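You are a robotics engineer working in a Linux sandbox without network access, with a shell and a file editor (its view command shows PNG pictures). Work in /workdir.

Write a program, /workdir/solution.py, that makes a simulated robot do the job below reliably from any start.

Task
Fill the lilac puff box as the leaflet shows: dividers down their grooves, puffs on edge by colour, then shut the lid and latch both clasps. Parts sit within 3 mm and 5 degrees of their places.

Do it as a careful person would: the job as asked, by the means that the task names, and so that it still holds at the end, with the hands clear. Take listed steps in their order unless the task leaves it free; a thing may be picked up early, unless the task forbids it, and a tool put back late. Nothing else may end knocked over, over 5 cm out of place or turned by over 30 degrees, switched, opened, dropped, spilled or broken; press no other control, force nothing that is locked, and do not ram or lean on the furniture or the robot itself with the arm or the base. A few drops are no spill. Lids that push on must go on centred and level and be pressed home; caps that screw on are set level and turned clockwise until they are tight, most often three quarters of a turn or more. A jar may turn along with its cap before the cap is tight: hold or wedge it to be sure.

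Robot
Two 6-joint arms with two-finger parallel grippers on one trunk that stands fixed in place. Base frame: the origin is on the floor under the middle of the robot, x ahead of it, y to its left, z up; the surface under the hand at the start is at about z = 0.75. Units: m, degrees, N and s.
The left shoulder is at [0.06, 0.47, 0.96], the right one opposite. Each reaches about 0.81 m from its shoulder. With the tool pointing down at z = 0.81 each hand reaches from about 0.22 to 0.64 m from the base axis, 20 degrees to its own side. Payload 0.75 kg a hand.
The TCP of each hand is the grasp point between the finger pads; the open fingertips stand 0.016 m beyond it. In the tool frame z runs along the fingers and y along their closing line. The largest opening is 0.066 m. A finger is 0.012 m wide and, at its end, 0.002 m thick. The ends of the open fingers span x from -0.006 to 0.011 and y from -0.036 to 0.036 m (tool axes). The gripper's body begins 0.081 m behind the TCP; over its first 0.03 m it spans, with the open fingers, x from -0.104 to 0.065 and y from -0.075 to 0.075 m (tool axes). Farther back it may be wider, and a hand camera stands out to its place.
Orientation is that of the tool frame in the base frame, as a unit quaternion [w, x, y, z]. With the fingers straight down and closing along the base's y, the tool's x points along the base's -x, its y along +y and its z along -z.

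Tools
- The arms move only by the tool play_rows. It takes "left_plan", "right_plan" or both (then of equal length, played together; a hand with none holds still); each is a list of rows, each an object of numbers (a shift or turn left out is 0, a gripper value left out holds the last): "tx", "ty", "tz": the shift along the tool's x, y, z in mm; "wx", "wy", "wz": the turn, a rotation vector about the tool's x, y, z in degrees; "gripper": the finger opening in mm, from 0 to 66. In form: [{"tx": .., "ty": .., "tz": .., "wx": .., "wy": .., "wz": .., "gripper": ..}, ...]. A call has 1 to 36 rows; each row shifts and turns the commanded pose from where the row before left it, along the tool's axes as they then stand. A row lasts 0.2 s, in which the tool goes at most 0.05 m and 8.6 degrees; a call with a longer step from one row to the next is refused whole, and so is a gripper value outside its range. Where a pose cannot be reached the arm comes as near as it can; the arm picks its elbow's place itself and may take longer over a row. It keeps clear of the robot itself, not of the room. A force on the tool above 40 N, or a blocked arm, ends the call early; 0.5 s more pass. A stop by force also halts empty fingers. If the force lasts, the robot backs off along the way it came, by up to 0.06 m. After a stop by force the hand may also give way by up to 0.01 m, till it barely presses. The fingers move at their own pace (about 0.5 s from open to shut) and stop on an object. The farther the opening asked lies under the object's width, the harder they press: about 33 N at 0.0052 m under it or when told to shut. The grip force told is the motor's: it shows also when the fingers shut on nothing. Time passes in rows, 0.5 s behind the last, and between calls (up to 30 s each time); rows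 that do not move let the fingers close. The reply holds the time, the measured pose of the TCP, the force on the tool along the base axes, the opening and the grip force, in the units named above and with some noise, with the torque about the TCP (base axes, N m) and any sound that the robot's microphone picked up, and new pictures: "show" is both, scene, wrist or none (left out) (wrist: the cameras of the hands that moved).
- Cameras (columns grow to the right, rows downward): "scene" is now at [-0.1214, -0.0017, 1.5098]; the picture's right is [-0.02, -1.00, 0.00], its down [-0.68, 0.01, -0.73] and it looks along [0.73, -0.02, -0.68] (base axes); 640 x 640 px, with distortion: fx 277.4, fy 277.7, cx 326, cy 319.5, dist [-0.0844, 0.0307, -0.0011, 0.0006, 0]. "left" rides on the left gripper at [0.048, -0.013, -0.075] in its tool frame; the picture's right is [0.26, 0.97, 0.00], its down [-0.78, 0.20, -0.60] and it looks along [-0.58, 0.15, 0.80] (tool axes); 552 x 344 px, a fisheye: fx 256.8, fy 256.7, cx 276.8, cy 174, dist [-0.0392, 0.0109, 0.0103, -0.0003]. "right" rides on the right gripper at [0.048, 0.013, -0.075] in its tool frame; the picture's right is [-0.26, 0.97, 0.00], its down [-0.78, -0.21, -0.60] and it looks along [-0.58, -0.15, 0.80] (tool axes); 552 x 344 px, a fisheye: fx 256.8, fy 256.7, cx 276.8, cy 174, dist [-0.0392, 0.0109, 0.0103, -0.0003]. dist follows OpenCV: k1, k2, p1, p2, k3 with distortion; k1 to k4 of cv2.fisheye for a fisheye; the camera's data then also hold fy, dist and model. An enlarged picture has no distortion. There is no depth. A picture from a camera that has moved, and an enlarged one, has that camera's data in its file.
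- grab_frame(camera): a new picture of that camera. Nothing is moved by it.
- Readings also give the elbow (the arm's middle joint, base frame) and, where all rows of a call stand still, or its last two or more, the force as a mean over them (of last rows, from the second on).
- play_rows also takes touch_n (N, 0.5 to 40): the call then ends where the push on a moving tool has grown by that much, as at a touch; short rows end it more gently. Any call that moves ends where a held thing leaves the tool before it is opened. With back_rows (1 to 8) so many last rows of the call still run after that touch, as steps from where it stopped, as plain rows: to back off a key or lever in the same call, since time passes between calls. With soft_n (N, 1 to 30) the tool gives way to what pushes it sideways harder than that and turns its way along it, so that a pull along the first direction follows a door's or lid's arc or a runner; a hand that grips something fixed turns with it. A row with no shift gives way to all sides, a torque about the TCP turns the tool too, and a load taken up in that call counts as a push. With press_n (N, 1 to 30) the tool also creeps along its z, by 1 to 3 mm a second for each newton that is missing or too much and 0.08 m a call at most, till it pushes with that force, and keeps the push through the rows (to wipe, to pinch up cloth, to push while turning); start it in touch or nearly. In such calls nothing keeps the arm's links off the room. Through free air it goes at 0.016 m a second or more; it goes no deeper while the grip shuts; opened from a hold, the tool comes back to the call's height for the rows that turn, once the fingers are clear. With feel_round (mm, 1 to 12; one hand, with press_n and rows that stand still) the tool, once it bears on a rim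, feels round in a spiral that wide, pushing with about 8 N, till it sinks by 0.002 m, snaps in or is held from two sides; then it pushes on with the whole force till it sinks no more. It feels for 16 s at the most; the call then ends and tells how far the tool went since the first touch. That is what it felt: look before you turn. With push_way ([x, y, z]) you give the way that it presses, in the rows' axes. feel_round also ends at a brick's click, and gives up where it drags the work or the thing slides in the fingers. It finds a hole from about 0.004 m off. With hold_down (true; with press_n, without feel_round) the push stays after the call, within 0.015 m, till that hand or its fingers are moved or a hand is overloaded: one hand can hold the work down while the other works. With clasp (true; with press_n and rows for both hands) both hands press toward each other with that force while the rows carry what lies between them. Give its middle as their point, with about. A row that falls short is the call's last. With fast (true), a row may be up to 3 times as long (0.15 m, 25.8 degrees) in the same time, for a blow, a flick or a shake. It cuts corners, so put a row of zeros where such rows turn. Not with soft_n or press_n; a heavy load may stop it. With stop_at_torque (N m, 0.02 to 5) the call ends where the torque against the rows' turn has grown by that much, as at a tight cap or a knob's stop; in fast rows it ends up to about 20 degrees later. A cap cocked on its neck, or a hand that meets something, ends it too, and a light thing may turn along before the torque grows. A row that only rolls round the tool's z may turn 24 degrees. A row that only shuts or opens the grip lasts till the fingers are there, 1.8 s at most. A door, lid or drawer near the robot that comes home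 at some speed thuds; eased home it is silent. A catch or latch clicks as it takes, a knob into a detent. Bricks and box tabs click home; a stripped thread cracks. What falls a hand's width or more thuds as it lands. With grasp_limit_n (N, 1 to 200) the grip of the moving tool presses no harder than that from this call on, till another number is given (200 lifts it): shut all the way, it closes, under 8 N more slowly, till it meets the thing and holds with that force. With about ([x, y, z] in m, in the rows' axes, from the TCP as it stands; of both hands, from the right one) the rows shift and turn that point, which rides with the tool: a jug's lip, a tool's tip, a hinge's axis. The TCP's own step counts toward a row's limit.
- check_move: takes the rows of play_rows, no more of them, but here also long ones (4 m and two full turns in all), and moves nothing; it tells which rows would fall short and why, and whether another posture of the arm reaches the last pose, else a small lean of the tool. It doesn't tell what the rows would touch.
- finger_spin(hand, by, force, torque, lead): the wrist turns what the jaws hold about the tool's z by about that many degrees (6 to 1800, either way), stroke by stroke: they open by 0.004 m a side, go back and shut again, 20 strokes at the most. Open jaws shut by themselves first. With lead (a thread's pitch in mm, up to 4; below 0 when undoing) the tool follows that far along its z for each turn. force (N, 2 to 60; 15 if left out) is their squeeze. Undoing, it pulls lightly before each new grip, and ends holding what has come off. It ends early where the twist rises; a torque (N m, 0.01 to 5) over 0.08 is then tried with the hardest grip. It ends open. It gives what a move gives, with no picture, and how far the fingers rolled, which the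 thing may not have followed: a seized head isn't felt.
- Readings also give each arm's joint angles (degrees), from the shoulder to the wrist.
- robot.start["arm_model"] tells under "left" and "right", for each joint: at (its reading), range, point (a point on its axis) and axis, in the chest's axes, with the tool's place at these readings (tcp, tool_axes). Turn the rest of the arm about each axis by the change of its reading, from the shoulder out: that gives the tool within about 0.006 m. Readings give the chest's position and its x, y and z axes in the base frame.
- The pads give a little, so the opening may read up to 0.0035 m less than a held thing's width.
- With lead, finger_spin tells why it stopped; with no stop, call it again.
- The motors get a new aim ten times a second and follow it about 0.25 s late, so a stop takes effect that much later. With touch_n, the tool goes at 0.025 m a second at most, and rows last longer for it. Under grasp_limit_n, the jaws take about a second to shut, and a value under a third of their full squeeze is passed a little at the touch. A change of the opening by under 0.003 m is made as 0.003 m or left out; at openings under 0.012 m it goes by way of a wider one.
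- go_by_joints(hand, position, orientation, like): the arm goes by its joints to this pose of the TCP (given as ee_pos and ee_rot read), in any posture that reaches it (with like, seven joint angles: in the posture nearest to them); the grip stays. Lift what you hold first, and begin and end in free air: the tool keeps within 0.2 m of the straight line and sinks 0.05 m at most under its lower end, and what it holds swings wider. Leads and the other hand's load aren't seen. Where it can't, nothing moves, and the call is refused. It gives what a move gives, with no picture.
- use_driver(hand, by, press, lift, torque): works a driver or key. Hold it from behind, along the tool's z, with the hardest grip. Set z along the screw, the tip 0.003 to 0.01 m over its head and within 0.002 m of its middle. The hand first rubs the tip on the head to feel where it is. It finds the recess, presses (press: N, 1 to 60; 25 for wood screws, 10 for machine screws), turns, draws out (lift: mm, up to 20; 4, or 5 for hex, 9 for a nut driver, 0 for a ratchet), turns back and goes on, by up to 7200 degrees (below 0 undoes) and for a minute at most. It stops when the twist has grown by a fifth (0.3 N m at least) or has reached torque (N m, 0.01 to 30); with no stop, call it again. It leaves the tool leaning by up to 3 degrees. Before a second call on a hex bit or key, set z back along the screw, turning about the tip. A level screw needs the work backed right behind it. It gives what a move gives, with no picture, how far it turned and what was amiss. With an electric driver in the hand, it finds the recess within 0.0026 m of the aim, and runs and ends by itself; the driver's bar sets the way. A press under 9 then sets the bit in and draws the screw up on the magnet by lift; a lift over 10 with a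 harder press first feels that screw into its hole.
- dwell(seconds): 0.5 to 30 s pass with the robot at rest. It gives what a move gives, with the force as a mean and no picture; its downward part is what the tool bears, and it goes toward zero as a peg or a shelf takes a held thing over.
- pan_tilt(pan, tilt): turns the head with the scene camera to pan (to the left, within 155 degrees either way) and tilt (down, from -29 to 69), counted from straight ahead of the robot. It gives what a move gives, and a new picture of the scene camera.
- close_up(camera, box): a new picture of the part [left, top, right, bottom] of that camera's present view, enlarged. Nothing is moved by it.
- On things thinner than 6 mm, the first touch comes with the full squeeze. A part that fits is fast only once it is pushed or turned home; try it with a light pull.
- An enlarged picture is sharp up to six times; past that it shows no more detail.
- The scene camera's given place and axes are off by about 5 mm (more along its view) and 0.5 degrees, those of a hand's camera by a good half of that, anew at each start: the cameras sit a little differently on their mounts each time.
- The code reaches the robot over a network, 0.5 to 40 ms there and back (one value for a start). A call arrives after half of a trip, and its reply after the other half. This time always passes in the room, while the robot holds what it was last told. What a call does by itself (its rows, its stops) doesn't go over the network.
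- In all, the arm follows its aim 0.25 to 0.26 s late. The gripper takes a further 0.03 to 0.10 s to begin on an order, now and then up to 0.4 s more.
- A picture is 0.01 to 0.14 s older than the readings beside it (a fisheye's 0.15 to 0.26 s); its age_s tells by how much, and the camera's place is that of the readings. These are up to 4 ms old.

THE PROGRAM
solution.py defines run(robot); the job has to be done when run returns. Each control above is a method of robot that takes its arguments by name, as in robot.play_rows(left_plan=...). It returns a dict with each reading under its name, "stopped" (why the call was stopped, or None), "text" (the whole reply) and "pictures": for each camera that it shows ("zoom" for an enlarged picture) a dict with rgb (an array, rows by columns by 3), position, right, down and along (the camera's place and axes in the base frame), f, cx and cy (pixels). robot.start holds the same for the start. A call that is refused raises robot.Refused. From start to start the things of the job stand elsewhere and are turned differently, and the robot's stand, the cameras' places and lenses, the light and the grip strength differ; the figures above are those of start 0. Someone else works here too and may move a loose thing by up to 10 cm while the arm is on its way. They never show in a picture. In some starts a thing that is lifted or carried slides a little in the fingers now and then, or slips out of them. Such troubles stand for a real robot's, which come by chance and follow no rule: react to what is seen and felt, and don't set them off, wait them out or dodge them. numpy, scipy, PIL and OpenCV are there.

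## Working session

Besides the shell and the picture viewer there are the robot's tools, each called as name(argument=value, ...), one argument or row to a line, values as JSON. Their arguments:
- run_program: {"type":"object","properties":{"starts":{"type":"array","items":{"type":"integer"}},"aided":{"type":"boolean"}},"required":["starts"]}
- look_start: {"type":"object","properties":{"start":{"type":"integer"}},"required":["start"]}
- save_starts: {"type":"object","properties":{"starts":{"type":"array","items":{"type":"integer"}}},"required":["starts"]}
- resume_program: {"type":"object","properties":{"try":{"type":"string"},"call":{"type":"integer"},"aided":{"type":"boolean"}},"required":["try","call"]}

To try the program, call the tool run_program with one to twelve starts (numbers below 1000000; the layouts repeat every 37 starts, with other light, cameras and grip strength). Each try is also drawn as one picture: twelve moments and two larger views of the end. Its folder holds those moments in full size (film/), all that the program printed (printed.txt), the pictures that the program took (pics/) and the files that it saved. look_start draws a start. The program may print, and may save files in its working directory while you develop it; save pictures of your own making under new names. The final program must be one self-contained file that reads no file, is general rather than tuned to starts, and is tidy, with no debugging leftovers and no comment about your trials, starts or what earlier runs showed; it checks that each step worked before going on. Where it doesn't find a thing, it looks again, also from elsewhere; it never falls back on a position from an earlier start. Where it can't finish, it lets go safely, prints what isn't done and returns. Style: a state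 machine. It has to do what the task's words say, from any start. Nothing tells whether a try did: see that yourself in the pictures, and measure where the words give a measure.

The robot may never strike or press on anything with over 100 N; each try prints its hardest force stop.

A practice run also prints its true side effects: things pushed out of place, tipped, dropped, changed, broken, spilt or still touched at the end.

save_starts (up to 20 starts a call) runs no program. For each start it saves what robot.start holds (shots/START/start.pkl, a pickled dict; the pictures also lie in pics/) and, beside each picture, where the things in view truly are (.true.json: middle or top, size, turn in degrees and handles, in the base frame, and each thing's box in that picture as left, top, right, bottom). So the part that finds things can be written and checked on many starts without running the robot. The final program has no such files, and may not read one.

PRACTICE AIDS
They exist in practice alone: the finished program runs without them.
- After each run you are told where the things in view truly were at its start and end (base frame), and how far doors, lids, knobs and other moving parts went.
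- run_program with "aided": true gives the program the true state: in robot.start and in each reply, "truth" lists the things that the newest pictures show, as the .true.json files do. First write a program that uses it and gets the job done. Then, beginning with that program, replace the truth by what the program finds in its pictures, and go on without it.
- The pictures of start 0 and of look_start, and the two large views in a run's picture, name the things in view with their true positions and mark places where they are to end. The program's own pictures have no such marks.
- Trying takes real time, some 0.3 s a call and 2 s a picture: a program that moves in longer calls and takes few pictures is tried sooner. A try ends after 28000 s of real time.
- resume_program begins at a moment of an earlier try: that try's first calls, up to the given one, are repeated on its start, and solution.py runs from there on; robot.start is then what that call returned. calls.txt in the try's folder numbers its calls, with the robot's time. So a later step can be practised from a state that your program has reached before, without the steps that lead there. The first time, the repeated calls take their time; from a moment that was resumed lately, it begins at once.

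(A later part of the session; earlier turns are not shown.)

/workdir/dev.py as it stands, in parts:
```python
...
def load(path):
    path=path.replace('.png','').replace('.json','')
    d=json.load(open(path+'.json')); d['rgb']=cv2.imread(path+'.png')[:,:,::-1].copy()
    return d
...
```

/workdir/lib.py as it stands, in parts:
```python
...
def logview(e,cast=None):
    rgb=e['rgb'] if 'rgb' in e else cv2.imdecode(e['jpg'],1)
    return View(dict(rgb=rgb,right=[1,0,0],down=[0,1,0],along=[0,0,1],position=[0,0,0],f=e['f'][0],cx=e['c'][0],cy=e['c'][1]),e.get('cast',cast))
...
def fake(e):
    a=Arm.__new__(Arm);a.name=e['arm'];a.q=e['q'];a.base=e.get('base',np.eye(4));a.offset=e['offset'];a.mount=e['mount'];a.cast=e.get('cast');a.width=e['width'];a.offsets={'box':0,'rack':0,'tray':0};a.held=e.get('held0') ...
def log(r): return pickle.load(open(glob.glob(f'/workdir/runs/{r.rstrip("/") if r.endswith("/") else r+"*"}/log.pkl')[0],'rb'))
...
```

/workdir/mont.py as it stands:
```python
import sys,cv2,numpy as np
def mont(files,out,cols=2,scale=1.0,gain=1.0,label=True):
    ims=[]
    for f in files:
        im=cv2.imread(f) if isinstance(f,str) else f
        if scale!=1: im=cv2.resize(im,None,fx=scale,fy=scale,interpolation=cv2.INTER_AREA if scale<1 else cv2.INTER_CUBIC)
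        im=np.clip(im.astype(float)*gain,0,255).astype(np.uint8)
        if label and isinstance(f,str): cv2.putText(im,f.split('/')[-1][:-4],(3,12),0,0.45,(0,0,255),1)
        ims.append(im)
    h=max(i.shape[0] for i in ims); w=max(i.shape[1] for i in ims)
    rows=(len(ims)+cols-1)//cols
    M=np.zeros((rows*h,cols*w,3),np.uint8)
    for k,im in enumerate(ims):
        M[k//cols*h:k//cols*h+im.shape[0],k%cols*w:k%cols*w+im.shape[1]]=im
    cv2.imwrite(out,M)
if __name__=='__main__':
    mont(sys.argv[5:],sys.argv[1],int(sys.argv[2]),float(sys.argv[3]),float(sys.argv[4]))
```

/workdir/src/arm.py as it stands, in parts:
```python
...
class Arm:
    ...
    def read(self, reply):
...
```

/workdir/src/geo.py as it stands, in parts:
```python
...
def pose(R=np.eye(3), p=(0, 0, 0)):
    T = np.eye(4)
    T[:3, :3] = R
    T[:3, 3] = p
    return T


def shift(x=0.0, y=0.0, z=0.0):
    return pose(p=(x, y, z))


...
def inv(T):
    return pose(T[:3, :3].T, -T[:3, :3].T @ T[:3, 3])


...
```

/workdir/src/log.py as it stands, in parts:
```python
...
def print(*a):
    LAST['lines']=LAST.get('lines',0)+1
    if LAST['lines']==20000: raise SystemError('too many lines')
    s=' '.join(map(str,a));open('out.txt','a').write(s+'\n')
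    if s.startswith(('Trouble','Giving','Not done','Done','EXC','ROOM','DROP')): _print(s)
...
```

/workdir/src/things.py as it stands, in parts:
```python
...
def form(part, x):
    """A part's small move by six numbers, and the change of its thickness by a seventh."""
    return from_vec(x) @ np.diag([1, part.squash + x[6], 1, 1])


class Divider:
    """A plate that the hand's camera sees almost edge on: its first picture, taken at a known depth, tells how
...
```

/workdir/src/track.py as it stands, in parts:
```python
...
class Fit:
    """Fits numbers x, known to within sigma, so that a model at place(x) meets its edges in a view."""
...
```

View /workdir/v/a.png

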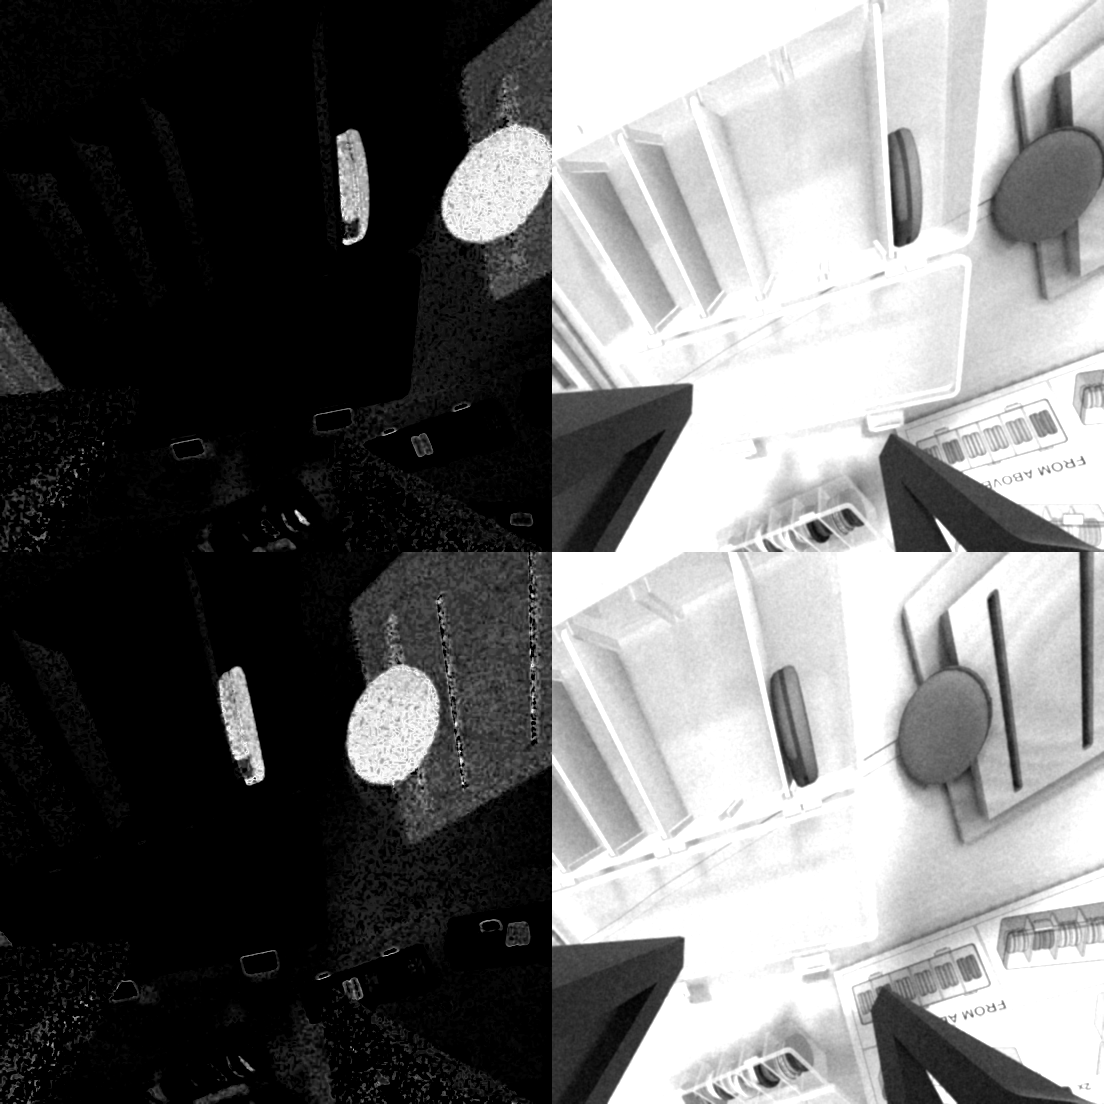

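```bash
cd /workdir && cat > t47.py <<'EOF'
from lib import *
import re
R=[]
for r in sorted(glob.glob('runs/03[0567]_*')):
    try: L=pickle.load(open(r+'/log.pkl','rb'))
    except Exception: continue
    lines=open(r+'/out.txt').read().split('\n')
    for i,l in enumerate(lines):
        if l.startswith('    ends'):
            n=int(lines[i-1].split()[0]);e=L[n];v=logview(e);a=fake(e);p=Divider();held=e['held0']
            dep=lines[i+1].split('[')[1].split(']')[0].split()[2] if 'depth' in lines[i+1] else 'none'
            pads = pose(p=inv(held)[:3, 3] * [1, 0, 1]) @ shift(z=-0.009)
            fit = Fit(v, p.edges, lambda x: inv(a.mount) @ held @ pads @ form(p, x) @ inv(pads), p.later_play, np.ceil(0.04 * v.f[0]))
            R.append((fit.share,r[5:],n,fit.count,(fit.x[[0,2,4]]*[1000,1000,57]).round(1),dep,lines[i-2].split('moved')[0][-16:],'NO' in lines[i-1]))
R.sort(key=lambda t:t[0])
print(len(R),np.percentile([x[0] for x in R],[0,5,10,25,50,75]))
for x in R[:14]+R[14:70:5]: print('%.2f'%x[0],*x[1:])
print('bad depth');
for x in R:
    if x[5]=='none' or float(x[5])>12: print('%.2f'%x[0],*x[1:])
EOF
python t47.py
```

```text
269 [0.1  0.42 0.53 0.63 0.82 0.89]
0.10 030_start2 30 4 [ 0.   1.2 -0.6] none  NO  s 0.08 n 5  True
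0.20 037_start12 46 12 [ 4.8  0.3 -2.2] 23.3 ok  s 0.85 n 33  True
0.24 037_start12 43 14 [ 4.8  1.1 -1.8] 23.9 ok  s 0.89 n 34  True
0.24 030_start8 31 15 [ 0.2  1.6 -2. ] none NO  s 0.48 n 11  True
0.25 037_start12 24 23 [ 1.5 -3.4 -2.2] 31.4 ok  s 0.41 n 37  True
0.28 037_start12 37 17 [2.4 5.8 1.4] 25.4 ok  s 0.91 n 40  True
0.32 037_start12 40 19 [ 4.6  3.2 -1.1] 24.7 ok  s 0.90 n 37  True
0.33 035_start18 37 33 [ 1.9 -4.3 -5.2] none ok  s 0.59 n 41  True
0.33 037_start12 33 22 [-2.7  4.4  0.8] none ok  s 0.82 n 33  True
0.34 030_start8 34 20 [ 2.3 -2.2 -0.3] none NO  s 0.47 n 18  True
0.36 036_start9 19 31 [1.7 3.3 1.1] none ok  s 0.72 n 61  True
0.37 030_start2 14 32 [ 0.8  0.  -2.9] none ok  s 1.00 n 21  True
0.41 030_start8 38 23 [ 1.9 -1.9  0.1] none NO  s 0.50 n 18  True
0.42 037_start12 27 24 [ 3.3 -1.9 -6.1] none ok  s 0.98 n 47  False
0.42 030_start8 35 25 [ 1.3 -0.4 -1. ] none  NO  s 0.38 n 8  True
0.48 030_start2 18 42 [ 0.  -1.2  0.5] none NO  s 1.00 n 18  False
0.52 030_start18 22 50 [ 0.3  0.6 -2.5] none NO  s 0.57 n 12  True
0.53 030_start35 36 47 [ 0.3  0.  -0.8] none ok  s 0.53 n 20  True
0.55 030_start8 15 51 [-0.2  0.8 -0.2] none ok  s 0.95 n 21  False
0.56 030_start13 14 50 [ 0.5 -0.2 -1.9] none NO  s 0.76 n 13  True
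0.57 030_start14 24 52 [ 0.2  0.2 -2. ] none ok  s 0.72 n 21  True
0.58 030_start26 36 51 [ 0.   1.9 -3.7] none ok  s 0.74 n 28  True
0.59 030_start8 7 53 [ 0.2  0.7 -2.7] none NO  s 0.94 n 15  True
0.61 030_start13 35 54 [-0.2  0.7 -1. ] none ok  s 0.82 n 23  True
0.62 030_start0 21 55 [-0.   0.6 -1. ] none ok  s 0.70 n 23  True
0.64 030_start2 21 42 [ 1.1 -4.6 -1.8] none ok  s 0.48 n 30  True
bad depth
0.10 030_start2 30 4 [ 0.   1.2 -0.6] none  NO  s 0.08 n 5  True
0.20 037_start12 46 12 [ 4.8  0.3 -2.2] 23.3 ok  s 0.85 n 33  True
0.24 037_start12 43 14 [ 4.8  1.1 -1.8] 23.9 ok  s 0.89 n 34  True
0.24 030_start8 31 15 [ 0.2  1.6 -2. ] none NO  s 0.48 n 11  True
0.25 037_start12 24 23 [ 1.5 -3.4 -2.2] 31.4 ok  s 0.41 n 37  True
0.28 037_start12 37 17 [2.4 5.8 1.4] 25.4 ok  s 0.91 n 40  True
0.32 037_start12 40 19 [ 4.6  3.2 -1.1] 24.7 ok  s 0.90 n 37  True
0.33 035_start18 37 33 [ 1.9 -4.3 -5.2] none ok  s 0.59 n 41  True
0.33 037_start12 33 22 [-2.7  4.4  0.8] none ok  s 0.82 n 33  True
0.34 030_start8 34 20 [ 2.3 -2.2 -0.3] none NO  s 0.47 n 18  True
0.36 036_start9 19 31 [1.7 3.3 1.1] none ok  s 0.72 n 61  True
0.37 030_start2 14 32 [ 0.8  0.  -2.9] none ok  s 1.00 n 21  True
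0.41 030_start8 38 23 [ 1.9 -1.9  0.1] none NO  s 0.50 n 18  True
0.42 037_start12 27 24 [ 3.3 -1.9 -6.1] none ok  s 0.98 n 47  False
0.42 030_start8 35 25 [ 1.3 -0.4 -1. ] none  NO  s 0.38 n 8  True
0.45 030_start27 36 29 [-0.8  3.3  0.8] none NO  s 0.18 n 12  True
0.46 030_start35 15 44 [-0.8 -0.5  4.5] none NO  s 0.83 n 15  True
0.47 030_start14 28 41 [ 0.6  0.6 -3.2] none NO  s 0.70 n 19  True
0.47 030_start27 29 27 [ 0.3 -0.6 -2.5] none ok  s 0.72 n 31  True
0.48 030_start2 18 42 [ 0.  -1.2  0.5] none NO  s 1.00 n 18  False
0.49 030_start2 24 34 [-0.  -0.9  0.1] none ok  s 0.66 n 46  True
0.50 030_start8 39 28 [-0.   0.9 -0. ] none  NO  s 0.42 n 8  True
0.51 030_start13 28 44 [ 2.8 -0.3  0.2] none NO  s 0.58 n 14  True
0.51 030_start26 50 44 [ 2.9 -0.4  1.2] none ok  s 0.70 n 26  True
0.52 030_start18 22 50 [ 0.3  0.6 -2.5] none NO  s 0.57 n 12  True
0.52 030_start10 15 48 [-0.1  0.8 -0.6] none ok  s 0.79 n 46  True
0.53 030_start1 15 51 [-0.2 -0.1 -0.4] none ok  s 0.63 n 22  True
0.53 030_start0 28 47 [-0.2  1.7 -2.7] none NO  s 0.53 n 16  True
0.53 030_start0 35 47 [-0.2  1.9 -2.1] none NO  s 0.50 n 17  True
0.53 030_start35 36 47 [ 0.3  0.  -0.8] none ok  s 0.53 n 20  True
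0.54 030_start14 17 49 [ 0.5  0.  -1.4] none NO  s 0.52 n 12  True
0.54 037_start12 30 38 [-7.6  4.4 10.2] none ok  s 0.83 n 40  True
0.54 030_start0 14 49 [ 3.4 -1.3  2. ] none NO  s 0.62 n 15  False
0.55 030_start26 15 51 [-0.1  1.1 -1.2] none ok  s 0.96 n 22  True
0.55 030_start8 15 51 [-0.2  0.8 -0.2] none ok  s 0.95 n 21  False
0.55 030_start1 29 48 [ 0.3 -0.3 -0.8] none ok  s 0.61 n 25  True
0.56 030_start0 7 50 [ 0.2  0.5 -1.6] none ok  s 1.00 n 21  True
0.56 030_start13 21 49 [ 0.1 -0.2 -0.8] none ok  s 0.71 n 20  True
0.56 030_start1 36 48 [ 2.3  0.6 -1.1] none ok  s 0.58 n 21  False
0.56 030_start13 14 50 [ 0.5 -0.2 -1.9] none NO  s 0.76 n 13  True
0.56 030_start10 29 48 [1.3 0.5 1.2] none NO  s 0.27 n 42  True
0.57 030_start14 42 52 [-0.2  1.  -1.2] none ok  s 0.69 n 20  True
0.57 030_start26 22 50 [ 2.7  0.2 -0.1] none ok  s 0.81 n 26  True
0.57 030_start26 7 49 [ 3.1 -0.2  0. ] none ok  s 0.74 n 26  True
0.57 030_start14 24 52 [ 0.2  0.2 -2. ] none ok  s 0.72 n 21  True
0.57 030_start35 7 51 [-0.1  1.1 -1.8] none NO  s 0.68 n 17  True
0.58 030_start5 21 57 [ 0.3 -0.4 -4.2] none ok  s 0.71 n 20  True
0.58 030_start18 36 56 [ 0.4  0.6 -2.8] none NO  s 0.62 n 15  False
0.58 030_start27 26 55 [ 1.  -3.5 -4.5] none ok  s 0.84 n 61  True
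0.58 030_start26 36 51 [ 0.   1.9 -3.7] none ok  s 0.74 n 28  True
0.58 030_start35 50 51 [-0.2  0.9 -1.2] none ok  s 0.64 n 21  True
0.58 030_start8 27 40 [-3.1  0.2 -9.6] none NO  s 0.41 n 20  True
0.58 030_start5 28 59 [-0.   0.1 -2.8] none NO  s 0.73 n 19  True
0.59 030_start18 29 58 [-0.1 -0.1  0.6] none NO  s 0.63 n 19  True
0.59 030_start8 7 53 [ 0.2  0.7 -2.7] none NO  s 0.94 n 15  True
0.59 030_start5 35 60 [-0.1  0.2 -0.4] none NO  s 0.71 n 17  False
0.60 030_start27 23 59 [ 0.8  1.  -7.8] none ok  s 0.46 n 46  False
0.60 030_start35 43 52 [ 2.5  0.5 -0.2] none NO  s 0.63 n 17  True
0.61 030_start8 18 40 [-1.4 -0.8 -4.2] none ok  s 0.46 n 31  False
0.61 030_start13 35 54 [-0.2  0.7 -1. ] none ok  s 0.82 n 23  True
0.61 030_start35 22 54 [-0.1  1.2 -1.9] none NO  s 0.75 n 18  True
0.61 030_start2 10 53 [ 0.7  0.5 -3.1] none ok  s 1.00 n 22  True
0.61 030_start1 7 55 [ 0.5 -0.5  0.1] none ok  s 0.58 n 22  False
0.61 030_start26 29 57 [-0.2  0.6 -0.2] none ok  s 0.81 n 26  False
0.62 030_start0 21 55 [-0.   0.6 -1. ] none ok  s 0.70 n 23  True
0.62 030_start13 7 55 [ 0.3 -0.2 -1.3] none NO  s 0.94 n 17  True
0.62 030_start14 10 60 [ 0.9 -0.   0.4] none ok  s 0.73 n 33  False
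0.63 030_start14 35 58 [-0.3  0.6 -0.1] none NO  s 0.69 n 18  True
0.64 030_start18 43 63 [-0.3  0.   0.7] none NO  s 0.48 n 14  True
0.64 030_start2 21 42 [ 1.1 -4.6 -1.8] none ok  s 0.48 n 30  True
0.64 030_start18 15 58 [-0.5 -0.8  3. ] none ok  s 0.82 n 27  False
0.64 030_start27 15 60 [-1.3 -0.8 -2.9] none ok  s 0.61 n 42  False
0.64 030_start27 39 41 [ 1.4  0.4 -1.1] none NO  s 0.18 n 12  False
0.64 030_start8 21 43 [-0.7 -1.3 -0.6] none ok  s 0.56 n 35  False
0.64 030_start1 43 58 [-0.2  1.  -1. ] none ok  s 0.64 n 29  False
0.65 030_start8 30 41 [ 0.9  4.4 -0.9] none ok  s 0.92 n 47  False
0.66 030_start5 14 65 [ 0.1  0.1 -1. ] none NO  s 0.89 n 16  True
0.66 030_start18 7 64 [ 0.5  0.1 -1.6] none NO  s 0.80 n 12  False
0.66 030_start1 22 59 [ 0.2 -0.2 -0. ] none NO  s 0.44 n 18  True
0.67 030_start35 29 63 [-0.3  0.6  1. ] none ok  s 0.79 n 23  True
0.67 030_start18 35 66 [-0.3  0.7  0. ] none ok  s 0.69 n 52  False
0.67 030_start26 43 60 [-0.1  1.1 -2.1] none ok  s 0.63 n 22  True
0.67 030_start10 38 56 [0.8 2.  0.5] none NO  s 0.27 n 43  False
0.68 030_start5 7 68 [ 0.8 -0.1 -1.2] none NO  s 0.76 n 19  True
0.68 030_start10 23 58 [1.4 1.  1.5] none NO  s 0.35 n 52  False
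0.68 030_start14 6 63 [3.3 0.4 3.4] none ok  s 0.49 n 54  False
0.69 030_start10 26 59 [ 0.7 -1.   0.7] none NO  s 0.26 n 41  False
0.69 030_start10 35 59 [ 0.6 -0.3  0.6] none NO  s 0.21 n 34  False
0.70 030_start10 7 61 [ 0.2 -0.2  0. ] none ok  s 0.51 n 30  False
0.70 030_start27 33 38 [-0.4  1.7 -0.9] none ok  s 0.82 n 31  False
0.71 030_start2 27 47 [ 0.4 -0.7 -0.9] none ok  s 0.48 n 32  False
0.72 030_start27 7 72 [ 0.6  0.  -1.2] none ok  s 0.63 n 27  False
0.73 030_start26 28 68 [ 0.1 -0.4  0.2] none ok  s 0.82 n 53  False
0.73 030_start8 14 68 [ 0.1 -0.3  0.1] none ok  s 0.92 n 58  False
0.73 030_start26 14 69 [ 0.1 -0.4  0.1] none ok  s 0.90 n 57  False
0.74 030_start27 14 67 [ 0.6 -1.3  0.3] none ok  s 0.56 n 66  False
0.76 030_start14 9 71 [-0.6 -0.1  0.1] none ok  s 0.47 n 54  False
0.76 030_start13 34 68 [-0.2  0.2  0.6] none ok  s 0.64 n 43  False
0.78 030_start35 42 70 [ 0.1 -0.1  0. ] none ok  s 0.67 n 50  False
0.78 030_start2 17 67 [-0.1  0.4 -0.1] none ok  s 0.97 n 39  False
0.79 030_start14 27 71 [-0.2  0.8 -0.1] none ok  s 0.64 n 48  False
0.79 030_start8 24 50 [ 2.4 -1.4 -0.5] none NO  s 0.39 n 25  False
0.81 030_start10 14 75 [ 0.1 -0.3  0.4] none ok  s 0.87 n 83  False
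0.81 030_start18 6 79 [-0.2  0.3 -0.1] none ok  s 0.80 n 48  False
0.82 030_start14 23 75 [-0.2  0.6 -0.1] none ok  s 0.77 n 59  False
0.82 030_start13 20 73 [-0.1  0.3  0.6] none ok  s 0.54 n 35  False
0.82 030_start13 27 73 [-0.1  0.2  0.3] none ok  s 0.59 n 41  False
0.83 030_start35 14 76 [ 0.1 -0.2  0.1] none ok  s 0.92 n 54  False
0.83 030_start10 6 72 [-0.2  0.1  0.1] none ok  s 0.50 n 65  False
0.83 030_start5 6 83 [-0.7  0.4  0.3] none ok  s 0.92 n 54  False
0.83 030_start1 35 74 [-0.1  0.4 -0.1] none ok  s 0.76 n 60  False
0.83 030_start26 21 75 [-0.1  0.1  0.2] none ok  s 0.70 n 47  False
0.83 030_start8 6 75 [-0.1  0.2  0. ] none ok  s 0.87 n 47  False
0.84 030_start18 42 82 [ 0.1 -0.   0.2] none ok  s 0.75 n 50  False
0.84 030_start26 49 75 [-0.1  0.4 -0.2] none ok  s 0.68 n 48  False
0.84 030_start35 49 75 [ 0.1 -0.1 -0.1] none ok  s 0.62 n 40  False
0.85 030_start2 6 77 [-0.2  0.5  2.7] none ok  s 0.90 n 61  False
0.86 030_start1 6 78 [-0.7  0.6  0.2] none ok  s 0.72 n 71  False
0.86 030_start1 42 78 [ 0.  -0.1  0.1] none ok  s 0.69 n 53  False
0.86 030_start35 28 79 [ 0.1 -0.2  0.2] none ok  s 0.78 n 59  False
0.86 030_start27 6 87 [-0.6  0.   1. ] none ok  s 0.69 n 70  False
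0.87 030_start1 14 84 [ 0.6 -0.   0.9] none ok  s 0.83 n 73  False
0.87 030_start26 42 78 [-0.   0.   0.1] none ok  s 0.72 n 64  False
0.87 030_start35 35 78 [-0.3  0.4  0. ] none ok  s 0.68 n 67  False
0.87 030_start14 16 80 [-0.3  0.7 -0.1] none ok  s 0.64 n 47  False
0.87 030_start5 20 87 [-0.1 -0.1  0. ] none ok  s 0.66 n 45  False
0.87 030_start5 27 88 [ 0.  -0.2  0.2] none ok  s 0.70 n 44  False
0.88 030_start13 6 78 [-0.2  0.6  0.1] none ok  s 0.93 n 40  False
0.88 030_start13 13 78 [-0.2  0.5  0.2] none ok  s 0.72 n 34  False
0.88 030_start26 35 78 [-0.1  0.   0.1] none ok  s 0.68 n 50  False
0.88 030_start18 14 79 [-0.  -0.3  0.3] none ok  s 0.80 n 56  False
0.88 030_start35 6 80 [ 0. -0.  0.] none ok  s 0.82 n 59  False
0.88 030_start35 21 80 [-0.   0.1  0.1] none ok  s 0.84 n 59  False
0.88 036_start3 6 89 [ 0.2 -0.4  0.5] none ok  s 0.61 n 51  False
0.89 030_start2 13 77 [-0.1  0.1  0.2] none ok  s 0.98 n 46  False
0.89 030_start18 21 88 [-0.2  0.3  0. ] none ok  s 0.70 n 48  False
0.89 030_start0 27 82 [ 0.  -0.   0.1] none ok  s 0.78 n 60  False
0.89 030_start14 41 83 [ 0.1 -0.1  0. ] none ok  s 0.78 n 50  False
0.90 030_start5 34 91 [ 0.1 -0.1 -0. ] none ok  s 0.66 n 40  False
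0.90 030_start0 13 84 [-0.1  0.4  0.1] none ok  s 0.67 n 47  False
0.91 030_start1 28 79 [-0.1  0.4 -0.1] none ok  s 0.69 n 52  False
0.91 030_start18 28 90 [-0.1  0.1  0.1] none ok  s 0.70 n 57  False
0.91 030_start2 9 80 [-0.2  0.2  0.2] none ok  s 0.98 n 46  False
0.91 030_start1 21 81 [ 0.1  0.  -0.2] none ok  s 0.72 n 64  False
0.91 030_start14 34 84 [ 0.1 -0.2  0.1] none ok  s 0.62 n 48  False
0.92 030_start5 13 91 [-0.  -0.1  0.1] none ok  s 0.80 n 39  False
0.92 030_start26 6 83 [-0.1  0.   0.3] none ok  s 0.75 n 51  False
0.92 030_start0 6 84 [-0.  -0.1  0.2] none ok  s 0.94 n 59  False
0.92 030_start0 20 84 [-0.  0. -0.] none ok  s 0.76 n 59  False
0.96 030_start0 34 86 [ 0.1 -0.5  0.2] none ok  s 0.66 n 44  False
```

```bash
cd /workdir && wc -l src/*.py && cat build.sh && cat src/geo.py src/track.py
```

```text
   312 src/arm.py
    63 src/dbg.py
    49 src/dev_arm.py
   270 src/geo.py
   826 src/job.py
    15 src/kin_test.py
   147 src/log.py
    15 src/p1.py
    13 src/p2.py
    16 src/p3.py
    23 src/p4.py
    31 src/p5.py
    19 src/p6.py
    55 src/p7.py
    32 src/p8.py
     2 src/r1.py
     2 src/s15.py
     2 src/s18.py
   436 src/things.py
   188 src/track.py
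    42 src/x1.py
    26 src/x2.py
    58 src/x3.py
    66 src/x4.py
    77 src/x5.py
    22 src/x6.py
    41 src/x7.py
    52 src/x8.py
    15 src/y0.py
  2915 total
#!/bin/bash
cd /workdir; cat src/geo.py src/track.py src/things.py src/arm.py $(for f in "$@"; do echo src/$f.py; done) > solution.py; python -m py_compile solution.py
from collections import Counter
from contextlib import suppress
from functools import cached_property
from itertools import product

import cv2
import numpy as np
from scipy.optimize import linear_sum_assignment
from scipy.spatial.transform import Rotation as Rot

# ---------------------------------------------------------------- rigid motions

def rot(axis, degrees):
    i, j = {'x': (1, 2), 'y': (2, 0), 'z': (0, 1)}[axis]
    R = np.eye(3)
    R[i, i] = R[j, j] = np.cos(np.radians(degrees))
    R[j, i] = np.sin(np.radians(degrees))
    R[i, j] = -R[j, i]
    return R


def pose(R=np.eye(3), p=(0, 0, 0)):
    T = np.eye(4)
    T[:3, :3] = R
    T[:3, 3] = p
    return T


def shift(x=0.0, y=0.0, z=0.0):
    return pose(p=(x, y, z))


def turn(axis, degrees):
    return pose(rot(axis, degrees))


def inv(T):
    return pose(T[:3, :3].T, -T[:3, :3].T @ T[:3, 3])


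def apply(T, points):
    return np.asarray(points, float) @ T[:3, :3].T + T[:3, 3]


def from_vec(v):
    """Pose from three shifts (m) and a rotation vector (rad)."""
    return pose(Rot.from_rotvec(v[3:6]).as_matrix(), v[:3])


def to_vec(T):
    return np.r_[T[:3, 3], Rot.from_matrix(T[:3, :3]).as_rotvec()]


def yaw_of(T):
    return float(np.degrees(np.arctan2(-T[0, 1], T[1, 1])))


def flat_pose(x, y, z, yaw):
    return pose(rot('z', yaw), (x, y, z))


def unit(v):
    v = np.asarray(v, float)
    return v / np.linalg.norm(v, axis=-1, keepdims=True)


def apart(A, B):
    """The level distance between two frames."""
    return float(np.linalg.norm((A - B)[:2, 3]))


def gap_to_block(points, half):
    """Signed distances of points from a block round the origin."""
    d = np.abs(points) - half
    return np.linalg.norm(np.maximum(d, 0), axis=-1) + np.minimum(d.max(-1), 0)


DOWN = pose(np.diag([-1.0, 1.0, -1.0]))

# ---------------------------------------------------------------- arm kinematics

SIDE = {'left': 1.0, 'right': -1.0}
UPPER_ARM = (0.05955, 0.3)
FOREARM = 0.3
HAND = 0.1998
JOINT_LOW = np.radians([-175, -104, 2, -175, -105, -175])
JOINT_HIGH = np.radians([175, 70, 178, 175, 126, 175])
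EASY_LOW = np.radians([-171, -100, 6, -110, 18, -171])
EASY_HIGH = np.radians([171, 66, 174, 110, 122, 171])
TIP = shift(0.0038, 0, 0.0164)
HAND_OUTLINE = np.array([(x, s * y, z) for x, y in ((0.025, 0.06), (-0.03, 0.06), (0.07, 0.02), (-0.104, 0.02))
                         for s in (-1, 1) for z in (-0.081, -0.111)])


def finger_points(opening):
    """Points on both fingers, in the tool frame."""
    return np.array([(x, s * (opening / 2 + y), TIP[2, 3] - h) for h in 0.06 * np.linspace(0, 1, 9) ** 1.5
                     for x in np.linspace(-0.0012 - 0.354 * h, 0.0088 + 0.189 * h, 4)
                     for y in (0.097 * h - 0.00013, 0.459 * h + 0.0016) for s in (-1, 1)])


def shoulder(name):
    return np.array([0.06, 0.47 * SIDE[name], 0.96])


def forward(name, q):
    c, s = np.cos(q), np.sin(q)
    rz = lambda i: np.array([[c[i], -s[i], 0], [s[i], c[i], 0], [0, 0, 1]])
    ry = lambda i: np.array([[c[i], 0, s[i]], [0, 1, 0], [-s[i], 0, c[i]]])
    upper = rz(0) @ ry(1)
    fore = upper @ ry(2)
    tool = fore @ rz(3) @ ry(4) @ rz(5)
    p = shoulder(name) + upper @ [UPPER_ARM[0], 0, UPPER_ARM[1]] + FOREARM * fore[:, 2] + HAND * tool[:, 2]
    return pose(tool, p)


def wrist_reach(name, T):
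    return float(np.linalg.norm(T[:3, 3] - HAND * T[:3, 2] - shoulder(name)))


def inverse(name, T):
    """Joint angles (elbow up, wrist bent down) for a tool pose, whatever their limits."""
    w = T[:3, 3] - HAND * T[:3, 2] - shoulder(name)
    upper, bend = np.hypot(*UPPER_ARM), np.arctan2(*UPPER_ARM)
    c = np.clip((w @ w - upper ** 2 - FOREARM ** 2) / (2 * upper * FOREARM), -1, 1)
    elbow = np.arccos(c)
    q = np.zeros(6)
    q[0] = np.arctan2(w[1], w[0])
    q[1] = np.arctan2(np.hypot(w[0], w[1]), w[2]) - np.arctan2(FOREARM * np.sin(elbow), upper + FOREARM * c) - bend
    q[2] = elbow + bend
    M = (rot('z', np.degrees(q[0])) @ rot('y', np.degrees(q[1] + q[2]))).T @ T[:3, :3]
    q[3] = np.arctan2(M[1, 2], M[0, 2])
    q[4] = np.arccos(np.clip(M[2, 2], -1, 1))
    q[5] = np.arctan2(M[2, 1], -M[2, 0])
    return q


def strain_of(name, T):
    """How far a tool pose lies beyond an arm's easy reach, or too near the robot's own body."""
    q, hand = inverse(name, T), apply(T, HAND_OUTLINE)
    trunk = np.minimum(0.16 - hand[:, 0], 0.93 - hand[:, 2])
    turret = np.minimum(0.1 - np.linalg.norm(hand[:, :2] - shoulder(name)[:2], axis=1), 1.0 - hand[:, 2])
    joints = np.maximum(EASY_LOW - q, q - EASY_HIGH)
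    return max(0.0, wrist_reach(name, T) - 0.588, trunk.max(), turret.max(), 0.1 * joints.max())


def hand_at(T, tilt=0.0):
    """The tool pose with the fingertips at a frame's origin, closing along its y, the wrist leaning toward its -x."""
    return T @ turn('y', -tilt) @ DOWN @ inv(TIP)

# ---------------------------------------------------------------- pictures

class View:
    """A picture with its camera model; T is the camera's pose as the robot reads it, box the box's pose in it."""

    def __init__(self, picture, cast=None):
        self.cast, self.likenesses, self.box = cast, {}, None
        self.rgb = picture['rgb']
        self.h, self.w = self.rgb.shape[:2]
        axes = np.column_stack([picture[k] for k in ('right', 'down', 'along')])
        u, _, vt = np.linalg.svd(axes)
        self.T = pose(u @ vt, picture['position'])
        self.f = np.array([picture['f'], picture.get('fy', picture['f'])], float)
        self.c = np.array([picture['cx'], picture['cy']], float)
        self.model = picture.get('model')
        self.dist = np.array(picture.get('dist', ()), float)

    def distort(self, xy):
        r2 = np.sum(xy * xy, -1, keepdims=True)
        k = self.dist
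        if self.model == 'fisheye':
            r = np.sqrt(r2) + 1e-12
            t = np.arctan(r)
            return xy / r * t * (1 + t * t * (k[0] + t * t * (k[1] + t * t * (k[2] + t * t * k[3]))))
        if self.model and len(k):
            x, y = xy[..., :1], xy[..., 1:]
            skew = np.concatenate([2 * k[2] * x * y + k[3] * (r2 + 2 * x * x),
                                   k[2] * (r2 + 2 * y * y) + 2 * k[3] * x * y], -1)
            return xy * (1 + r2 * (k[0] + r2 * (k[1] + r2 * k[4]))) + skew
        return xy

    def pixels(self, points):
        """Pixels of points that are given in the camera's own frame."""
        points = np.asarray(points, float)
        return self.distort(points[..., :2] / np.maximum(points[..., 2:], 1e-3)) * self.f + self.c

    def project(self, points):
        return self.pixels(apply(inv(self.T), points))

    def rays(self, uv):
        """Directions of pixels in the camera's own frame."""
        want = (np.asarray(uv, float) - self.c) / self.f
        xy = want.copy()
        if self.model:
            for _ in range(30):
                gain = 1 + np.sum(xy * xy, -1, keepdims=True) if self.model == 'fisheye' else 1
                xy = xy + (want - self.distort(xy)) * np.sqrt(gain)
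        return np.concatenate([xy, np.ones_like(xy[..., :1])], -1)

    def on_plane(self, uv, z):
        d = self.rays(uv) @ self.T[:3, :3].T
        return self.T[:3, 3] + d * (z - self.T[2, 3]) / d[..., 2:]

    @cached_property
    def smooth(self):
        return cv2.GaussianBlur(self.rgb.astype(np.float32), (0, 0), 0.7)

    @cached_property
    def white(self):
        """The colour of the pale table top."""
        rgb = self.smooth[::4, ::4].reshape(-1, 3) + 1
        top = rgb.max(1)
        pale = rgb[rgb.min(1) > 0.8 * top]
        pale = pale if len(pale) > 100 else rgb
        pale = pale[pale.max(1) >= np.percentile(pale.max(1), 60)]
        if self.cast is not None:
            return self.cast * np.median(pale[:, 1]) / self.cast[1]
        blue = pale[:, 2] / pale[:, 1]
        return np.median(pale[blue <= np.percentile(blue, 60)], 0)

    @cached_property
    def grey(self):
        """Brightness, with the table at 1."""
        return (self.smooth / self.white).max(2)

    @cached_property
    def hidden(self):
        """Where the black robot covers the picture."""
        rgb = self.smooth / self.white
        dark = (self.grey < 0.42) & (self.grey - rgb.min(2) < 0.2 * self.grey + 0.03)
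        dark = cv2.morphologyEx(dark.astype(np.uint8), cv2.MORPH_OPEN, np.ones((5, 5), np.uint8))
        return cv2.dilate(dark, np.ones((5, 5), np.uint8)) > 0

    @cached_property
    def logs(self):
        return np.log(self.smooth / self.white + 0.025).astype(np.float32)

    @cached_property
    def darkness(self):
        return -self.logs.max(2)

    @cached_property
    def hue(self):
        """Logarithms of red and of blue over green, zero on the table."""
        return self.logs[..., [0, 2]] - self.logs[..., 1:2]

    @cached_property
    def tint(self):
        return np.where(self.hidden[..., None], np.float32('nan'), self.hue)

    @cached_property
    def shade(self):
        shade = np.log(self.grey + 0.025).astype(np.float32)
        shade[self.hidden] = np.nan
        return shade

    @cached_property
    def lilac(self):
        return np.ascontiguousarray(self.tint[..., 1])

    @cached_property
    def plastic(self):
        """The lilac tint, unknown on things of a strong colour."""
        strong = (np.linalg.norm(self.hue - np.float32([0.04, 0.1]), axis=2) > 0.27).astype(np.uint8)
        strong = cv2.dilate(cv2.morphologyEx(strong, cv2.MORPH_OPEN, np.ones((3, 3), np.uint8)), np.ones((5, 5), np.uint8))
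        return np.where(strong > 0, np.float32('nan'), self.lilac)

    @cached_property
    def wood(self):
        return self.tint[..., 0] - self.tint[..., 1]

# ---------------------------------------------------------------- fitting line models to pictures

RANDOM = np.random.default_rng(0)


def sample(image, uv, border=np.nan):
    uv = np.asarray(uv, np.float32)
    flat = uv.reshape(uv.shape[0], -1, 2)
    out = cv2.remap(image, flat[..., 0], flat[..., 1], cv2.INTER_LINEAR,
                    borderMode=cv2.BORDER_CONSTANT, borderValue=(border,) * 4)
    return out.reshape(uv.shape[:-1] + image.shape[2:])


def line_points(a, b, spacing):
    """Points along a straight piece, each with the piece's direction."""
    a, b = np.asarray(a, float), np.asarray(b, float)
    n = max(1, int(round(np.linalg.norm(b - a) / spacing)))
    s = (np.arange(n)[:, None] + 0.5) / n
    return np.hstack([a + s * (b - a), np.tile(unit(b - a), (n, 1))])


def profiles(view, image, points, tangents, reach, step=0.5, along=2.0):
    """Picture values across model lines (camera frame): pixels, normals, offsets, values."""
    uv = view.pixels(points)
    t = unit(view.pixels(points + 1e-4 * tangents) - uv + 1e-9)
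    n = np.column_stack([-t[:, 1], t[:, 0]])
    offsets = np.arange(-reach, reach + step / 2, step)
    grid = uv[:, None] + offsets[None, :, None] * n[:, None]
    values = np.mean([sample(image, grid + s * along * t[:, None]) for s in (-1, -0.5, 0, 0.5, 1)], 0)
    return uv, n, offsets, values


def window_mean(values, offsets, low, high):
    """Means of each profile over [offset + low, offset + high]; low and high are per profile."""
    step = offsets[1] - offsets[0]
    bad = np.isnan(values)
    stack = np.dstack([np.cumsum(np.where(bad, 0, values), 1), np.cumsum(bad, 1)]).astype(np.float32)
    rows = np.arange(len(values))[:, None] + np.zeros(len(offsets))

    def at(d):
        return sample(stack, np.dstack([np.arange(len(offsets)) - 0.5 + d[:, None] / step, rows]))

    total = at(high) - at(low)
    return np.where(total[..., 1] < 0.01, total[..., 0] * step / (high - low)[:, None], np.nan)


def find_ridges(view, image, T, lines, width, reach, faint):
    """How well a bright line shows at each distance from the model's lines."""
    points, tangents = apply(T, lines[:, :3]), lines[:, 3:6] @ T[:3, :3].T
    w = np.clip(width * view.f[0] / np.maximum(points[:, 2], 0.02), 1.5, 30)
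    side = np.maximum(w / 2, 1.5)
    uv, n, offsets, values = profiles(view, image, points, tangents, np.ceil(reach + w.max() + 3))
    middle = window_mean(values, offsets, -w / 2, w / 2)
    before = window_mean(values, offsets, -w / 2 - side, -w / 2)
    after = window_mean(values, offsets, w / 2, w / 2 + side)
    score = np.sqrt(np.clip(middle - before, 0, None) * np.clip(middle - after, 0, None))
    return evidence(lines, uv, n, score[:, np.abs(offsets) <= reach] / faint)


def find_steps(view, image, T, lines, reach, faint):
    """How much the value rises toward the side that columns 6 to 8 name; of colours, how much they differ."""
    points, tangents = apply(T, lines[:, :3]), lines[:, 3:6] @ T[:3, :3].T
    uv, n, offsets, values = profiles(view, image, points, tangents, np.ceil(reach + 5))
    w = np.full(len(points), 2.0)
    rises = [window_mean(v, offsets, 0 * w, w) - window_mean(v, offsets, -w, 0 * w)
             for v in np.atleast_3d(values).transpose(2, 0, 1)]
    if image.ndim == 3:
        score = np.linalg.norm(rises, axis=0)
    else:
        inward = view.pixels(points + 1e-4 * lines[:, 6:9] @ T[:3, :3].T) - uv
        score = rises[0] * np.sign(np.sum(inward * n, 1))[:, None]
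    return evidence(lines, uv, n, score[:, np.abs(offsets) <= reach] / faint)


def evidence(lines, uv, n, score):
    """A row for each model point in view: the point, its pixel, its normal, then scores by half pixels."""
    rows = np.column_stack([lines[:, :3], uv, n, np.clip(np.nan_to_num(score), 0, None)])
    return rows[np.isfinite(score[:, score.shape[1] // 2])]


def best_peaks(rows):
    """A row for each model point: the point, the pixel of its best peak, the normal, a weight."""
    score = rows[:, 7:]
    offsets = (np.arange(score.shape[1]) - score.shape[1] // 2) / 2
    inner = score[:, 1:-1]
    peak = (inner >= score[:, :-2]) & (inner > score[:, 2:])
    k = np.argmax(peak * inner * (1 - 0.3 * (offsets[1:-1] / offsets[-1]) ** 2), 1) + 1
    i = np.arange(len(score))
    a, b, c = score[i, k - 1], score[i, k], score[i, k + 1]
    found = peak[i, k - 1] & (b > 1)
    place = found * (offsets[k] + 0.25 * (a - c) / np.minimum(a - 2 * b + c, -1e-9))
    return np.column_stack([rows[:, :3], rows[:, 3:5] + place[:, None] * rows[:, 5:7], rows[:, 5:7],
                            found * np.clip(b / 4, 0, 1)])


def misses(view, T, found):
    return np.sum((view.pixels(apply(T, found[:, :3])) - found[:, 3:5]) * found[:, 5:7], 1)


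def slopes(function, x):
    value = function(x)
    return value, np.stack([(function(x + 1e-6 * e) - value) / 1e-6 for e in np.eye(len(x))], -1)


def draw_steps(J, sigma, spread, count):
    """Random steps, the first of them zero, that move a model's pixels by about spread."""
    cover = np.linalg.inv(J.T @ J * (3 / len(J) / spread ** 2) + np.diag(1 / sigma ** 2))
    steps = RANDOM.normal(size=(count, len(sigma))) @ np.linalg.cholesky(cover).T
    steps[0] = 0
    return steps


class Fit:
    """Fits numbers x, known to within sigma, so that a model at place(x) meets its edges in a view."""

    def __init__(self, view, edges, place, sigma, reach, start=None):
        self.view, self.edges, self.place, self.sigma = view, edges, place, sigma
        self.x = np.zeros(len(sigma)) if start is None else start
        while reach > 4:
            self.scan(reach)
            reach = np.ceil(reach / 2.5)
        for reach in (4, 3, 2.5):
            self.refine(reach)
        self.T = place(self.x)
        self.met = (np.abs(misses(view, self.T, self.found)) < 1.0) & (self.found[:, 7] > 0)
        self.count = int(self.met.sum())
        self.share = self.count / max(len(self.found), 1)

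    def scan(self, reach):
        """Draws ever closer rounds of trials that gather the most edge strength."""
        rows = self.edges(self.view, self.place(self.x), reach)
        if len(rows) < 6:
            return
        J = slopes(lambda x: misses(self.view, self.place(x), rows), self.x)[1]
        strength = np.clip(rows[:, 7:] / 4, 0, 1).astype(np.float32)
        middle, step = strength.shape[1] // 2, np.zeros(len(self.x))
        for spread in reach * np.array([0.5, 0.5, 0.3, 0.2, 0.1, 0.05]):
            scores = cv2.GaussianBlur(strength, (0, 0), 0.5 + spread / 3, sigmaY=1e-3)
            scores[:, [0, -1]] = 0
            trials = step + draw_steps(J, self.sigma, spread, 1500)
            at = np.clip(np.rint(2 * trials @ J.T).astype(int) + middle, 0, 2 * middle)
            gathered = scores[np.arange(len(J)), at].sum(1)
            step = trials[np.argmax(gathered - 0.3 * np.sum(((self.x + trials) / self.sigma) ** 2, 1))]
        self.x = self.x + step

    def refine(self, reach):
        self.found = found = best_peaks(self.edges(self.view, self.place(self.x), reach))
        prior = 1 / (2 * self.sigma) ** 2
        for _ in range(3):
            r, J = slopes(lambda x: misses(self.view, self.place(x), found), self.x)
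            w = found[:, 7] / (1 + (r / (reach / 2.5)) ** 2) ** 2
            self.cover = np.linalg.inv(J.T @ (J * w[:, None]) + np.diag(prior))
            self.x = self.x - self.cover @ (J.T @ (w * r) + prior * self.x)

    def doubt(self, function):
        """The largest standard error of a point that depends on the fitted numbers."""
        J = slopes(function, self.x)[1]
        return float(np.sqrt(np.linalg.eigvalsh(J @ self.cover @ J.T).max()))


def search(view, thing, place, sigma, count):
    """Draws trials of numbers x for the best cover of a thing's colour patch: x and a score up to 1."""
    colouring = np.nan_to_num(thing.colouring(view) - 0.5).astype(np.float32)
    x = np.zeros(len(sigma))
    for spread in (60, 30, 15, 8, 4):
        points, signs = thing.patch(inv(place(x))[:3, 3])
        uv, J = slopes(lambda x: view.pixels(apply(place(x), points)), x)
        near = np.all(np.abs(uv - [view.w / 2, view.h / 2]) < 0.6 * view.w, 1) & (apply(place(x), points)[:, 2] > 0.03)
        if near.sum() < 10:
            return x, 0.0
        steps = draw_steps(J[near].reshape(-1, len(x)), sigma, spread, count)
        blurred = cv2.GaussianBlur(colouring, (0, 0), 1 + spread / 15)
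        scores = sample(blurred, uv[near] + np.tensordot(steps, J[near], (1, 2)), 0.0) @ signs[near]
        x = x + steps[np.argmax(scores - 0.001 * np.sum(((x + steps) / sigma) ** 2, 1))]
    return x, scores.max()


def roam(view, seen, thing, guesses, sigma):
    """Shifts and turns guessed poses onto a thing's colour patch, and keeps the best few at each height."""
    def moved(guess, x):
        return pose(p=x[:3]) @ guess @ from_vec(np.r_[0, 0, 0, x[3:]])

    levels = {}
    for guess in guesses:
        x, score = search(view, thing, lambda x: seen @ moved(guess, x), sigma, 1000)
        levels.setdefault(round(guess[2, 3] / 0.02), []).append((score, moved(guess, x)))
    return [T for trials in levels.values() for _, T in sorted(trials, key=lambda trial: -trial[0])[:6]]
```

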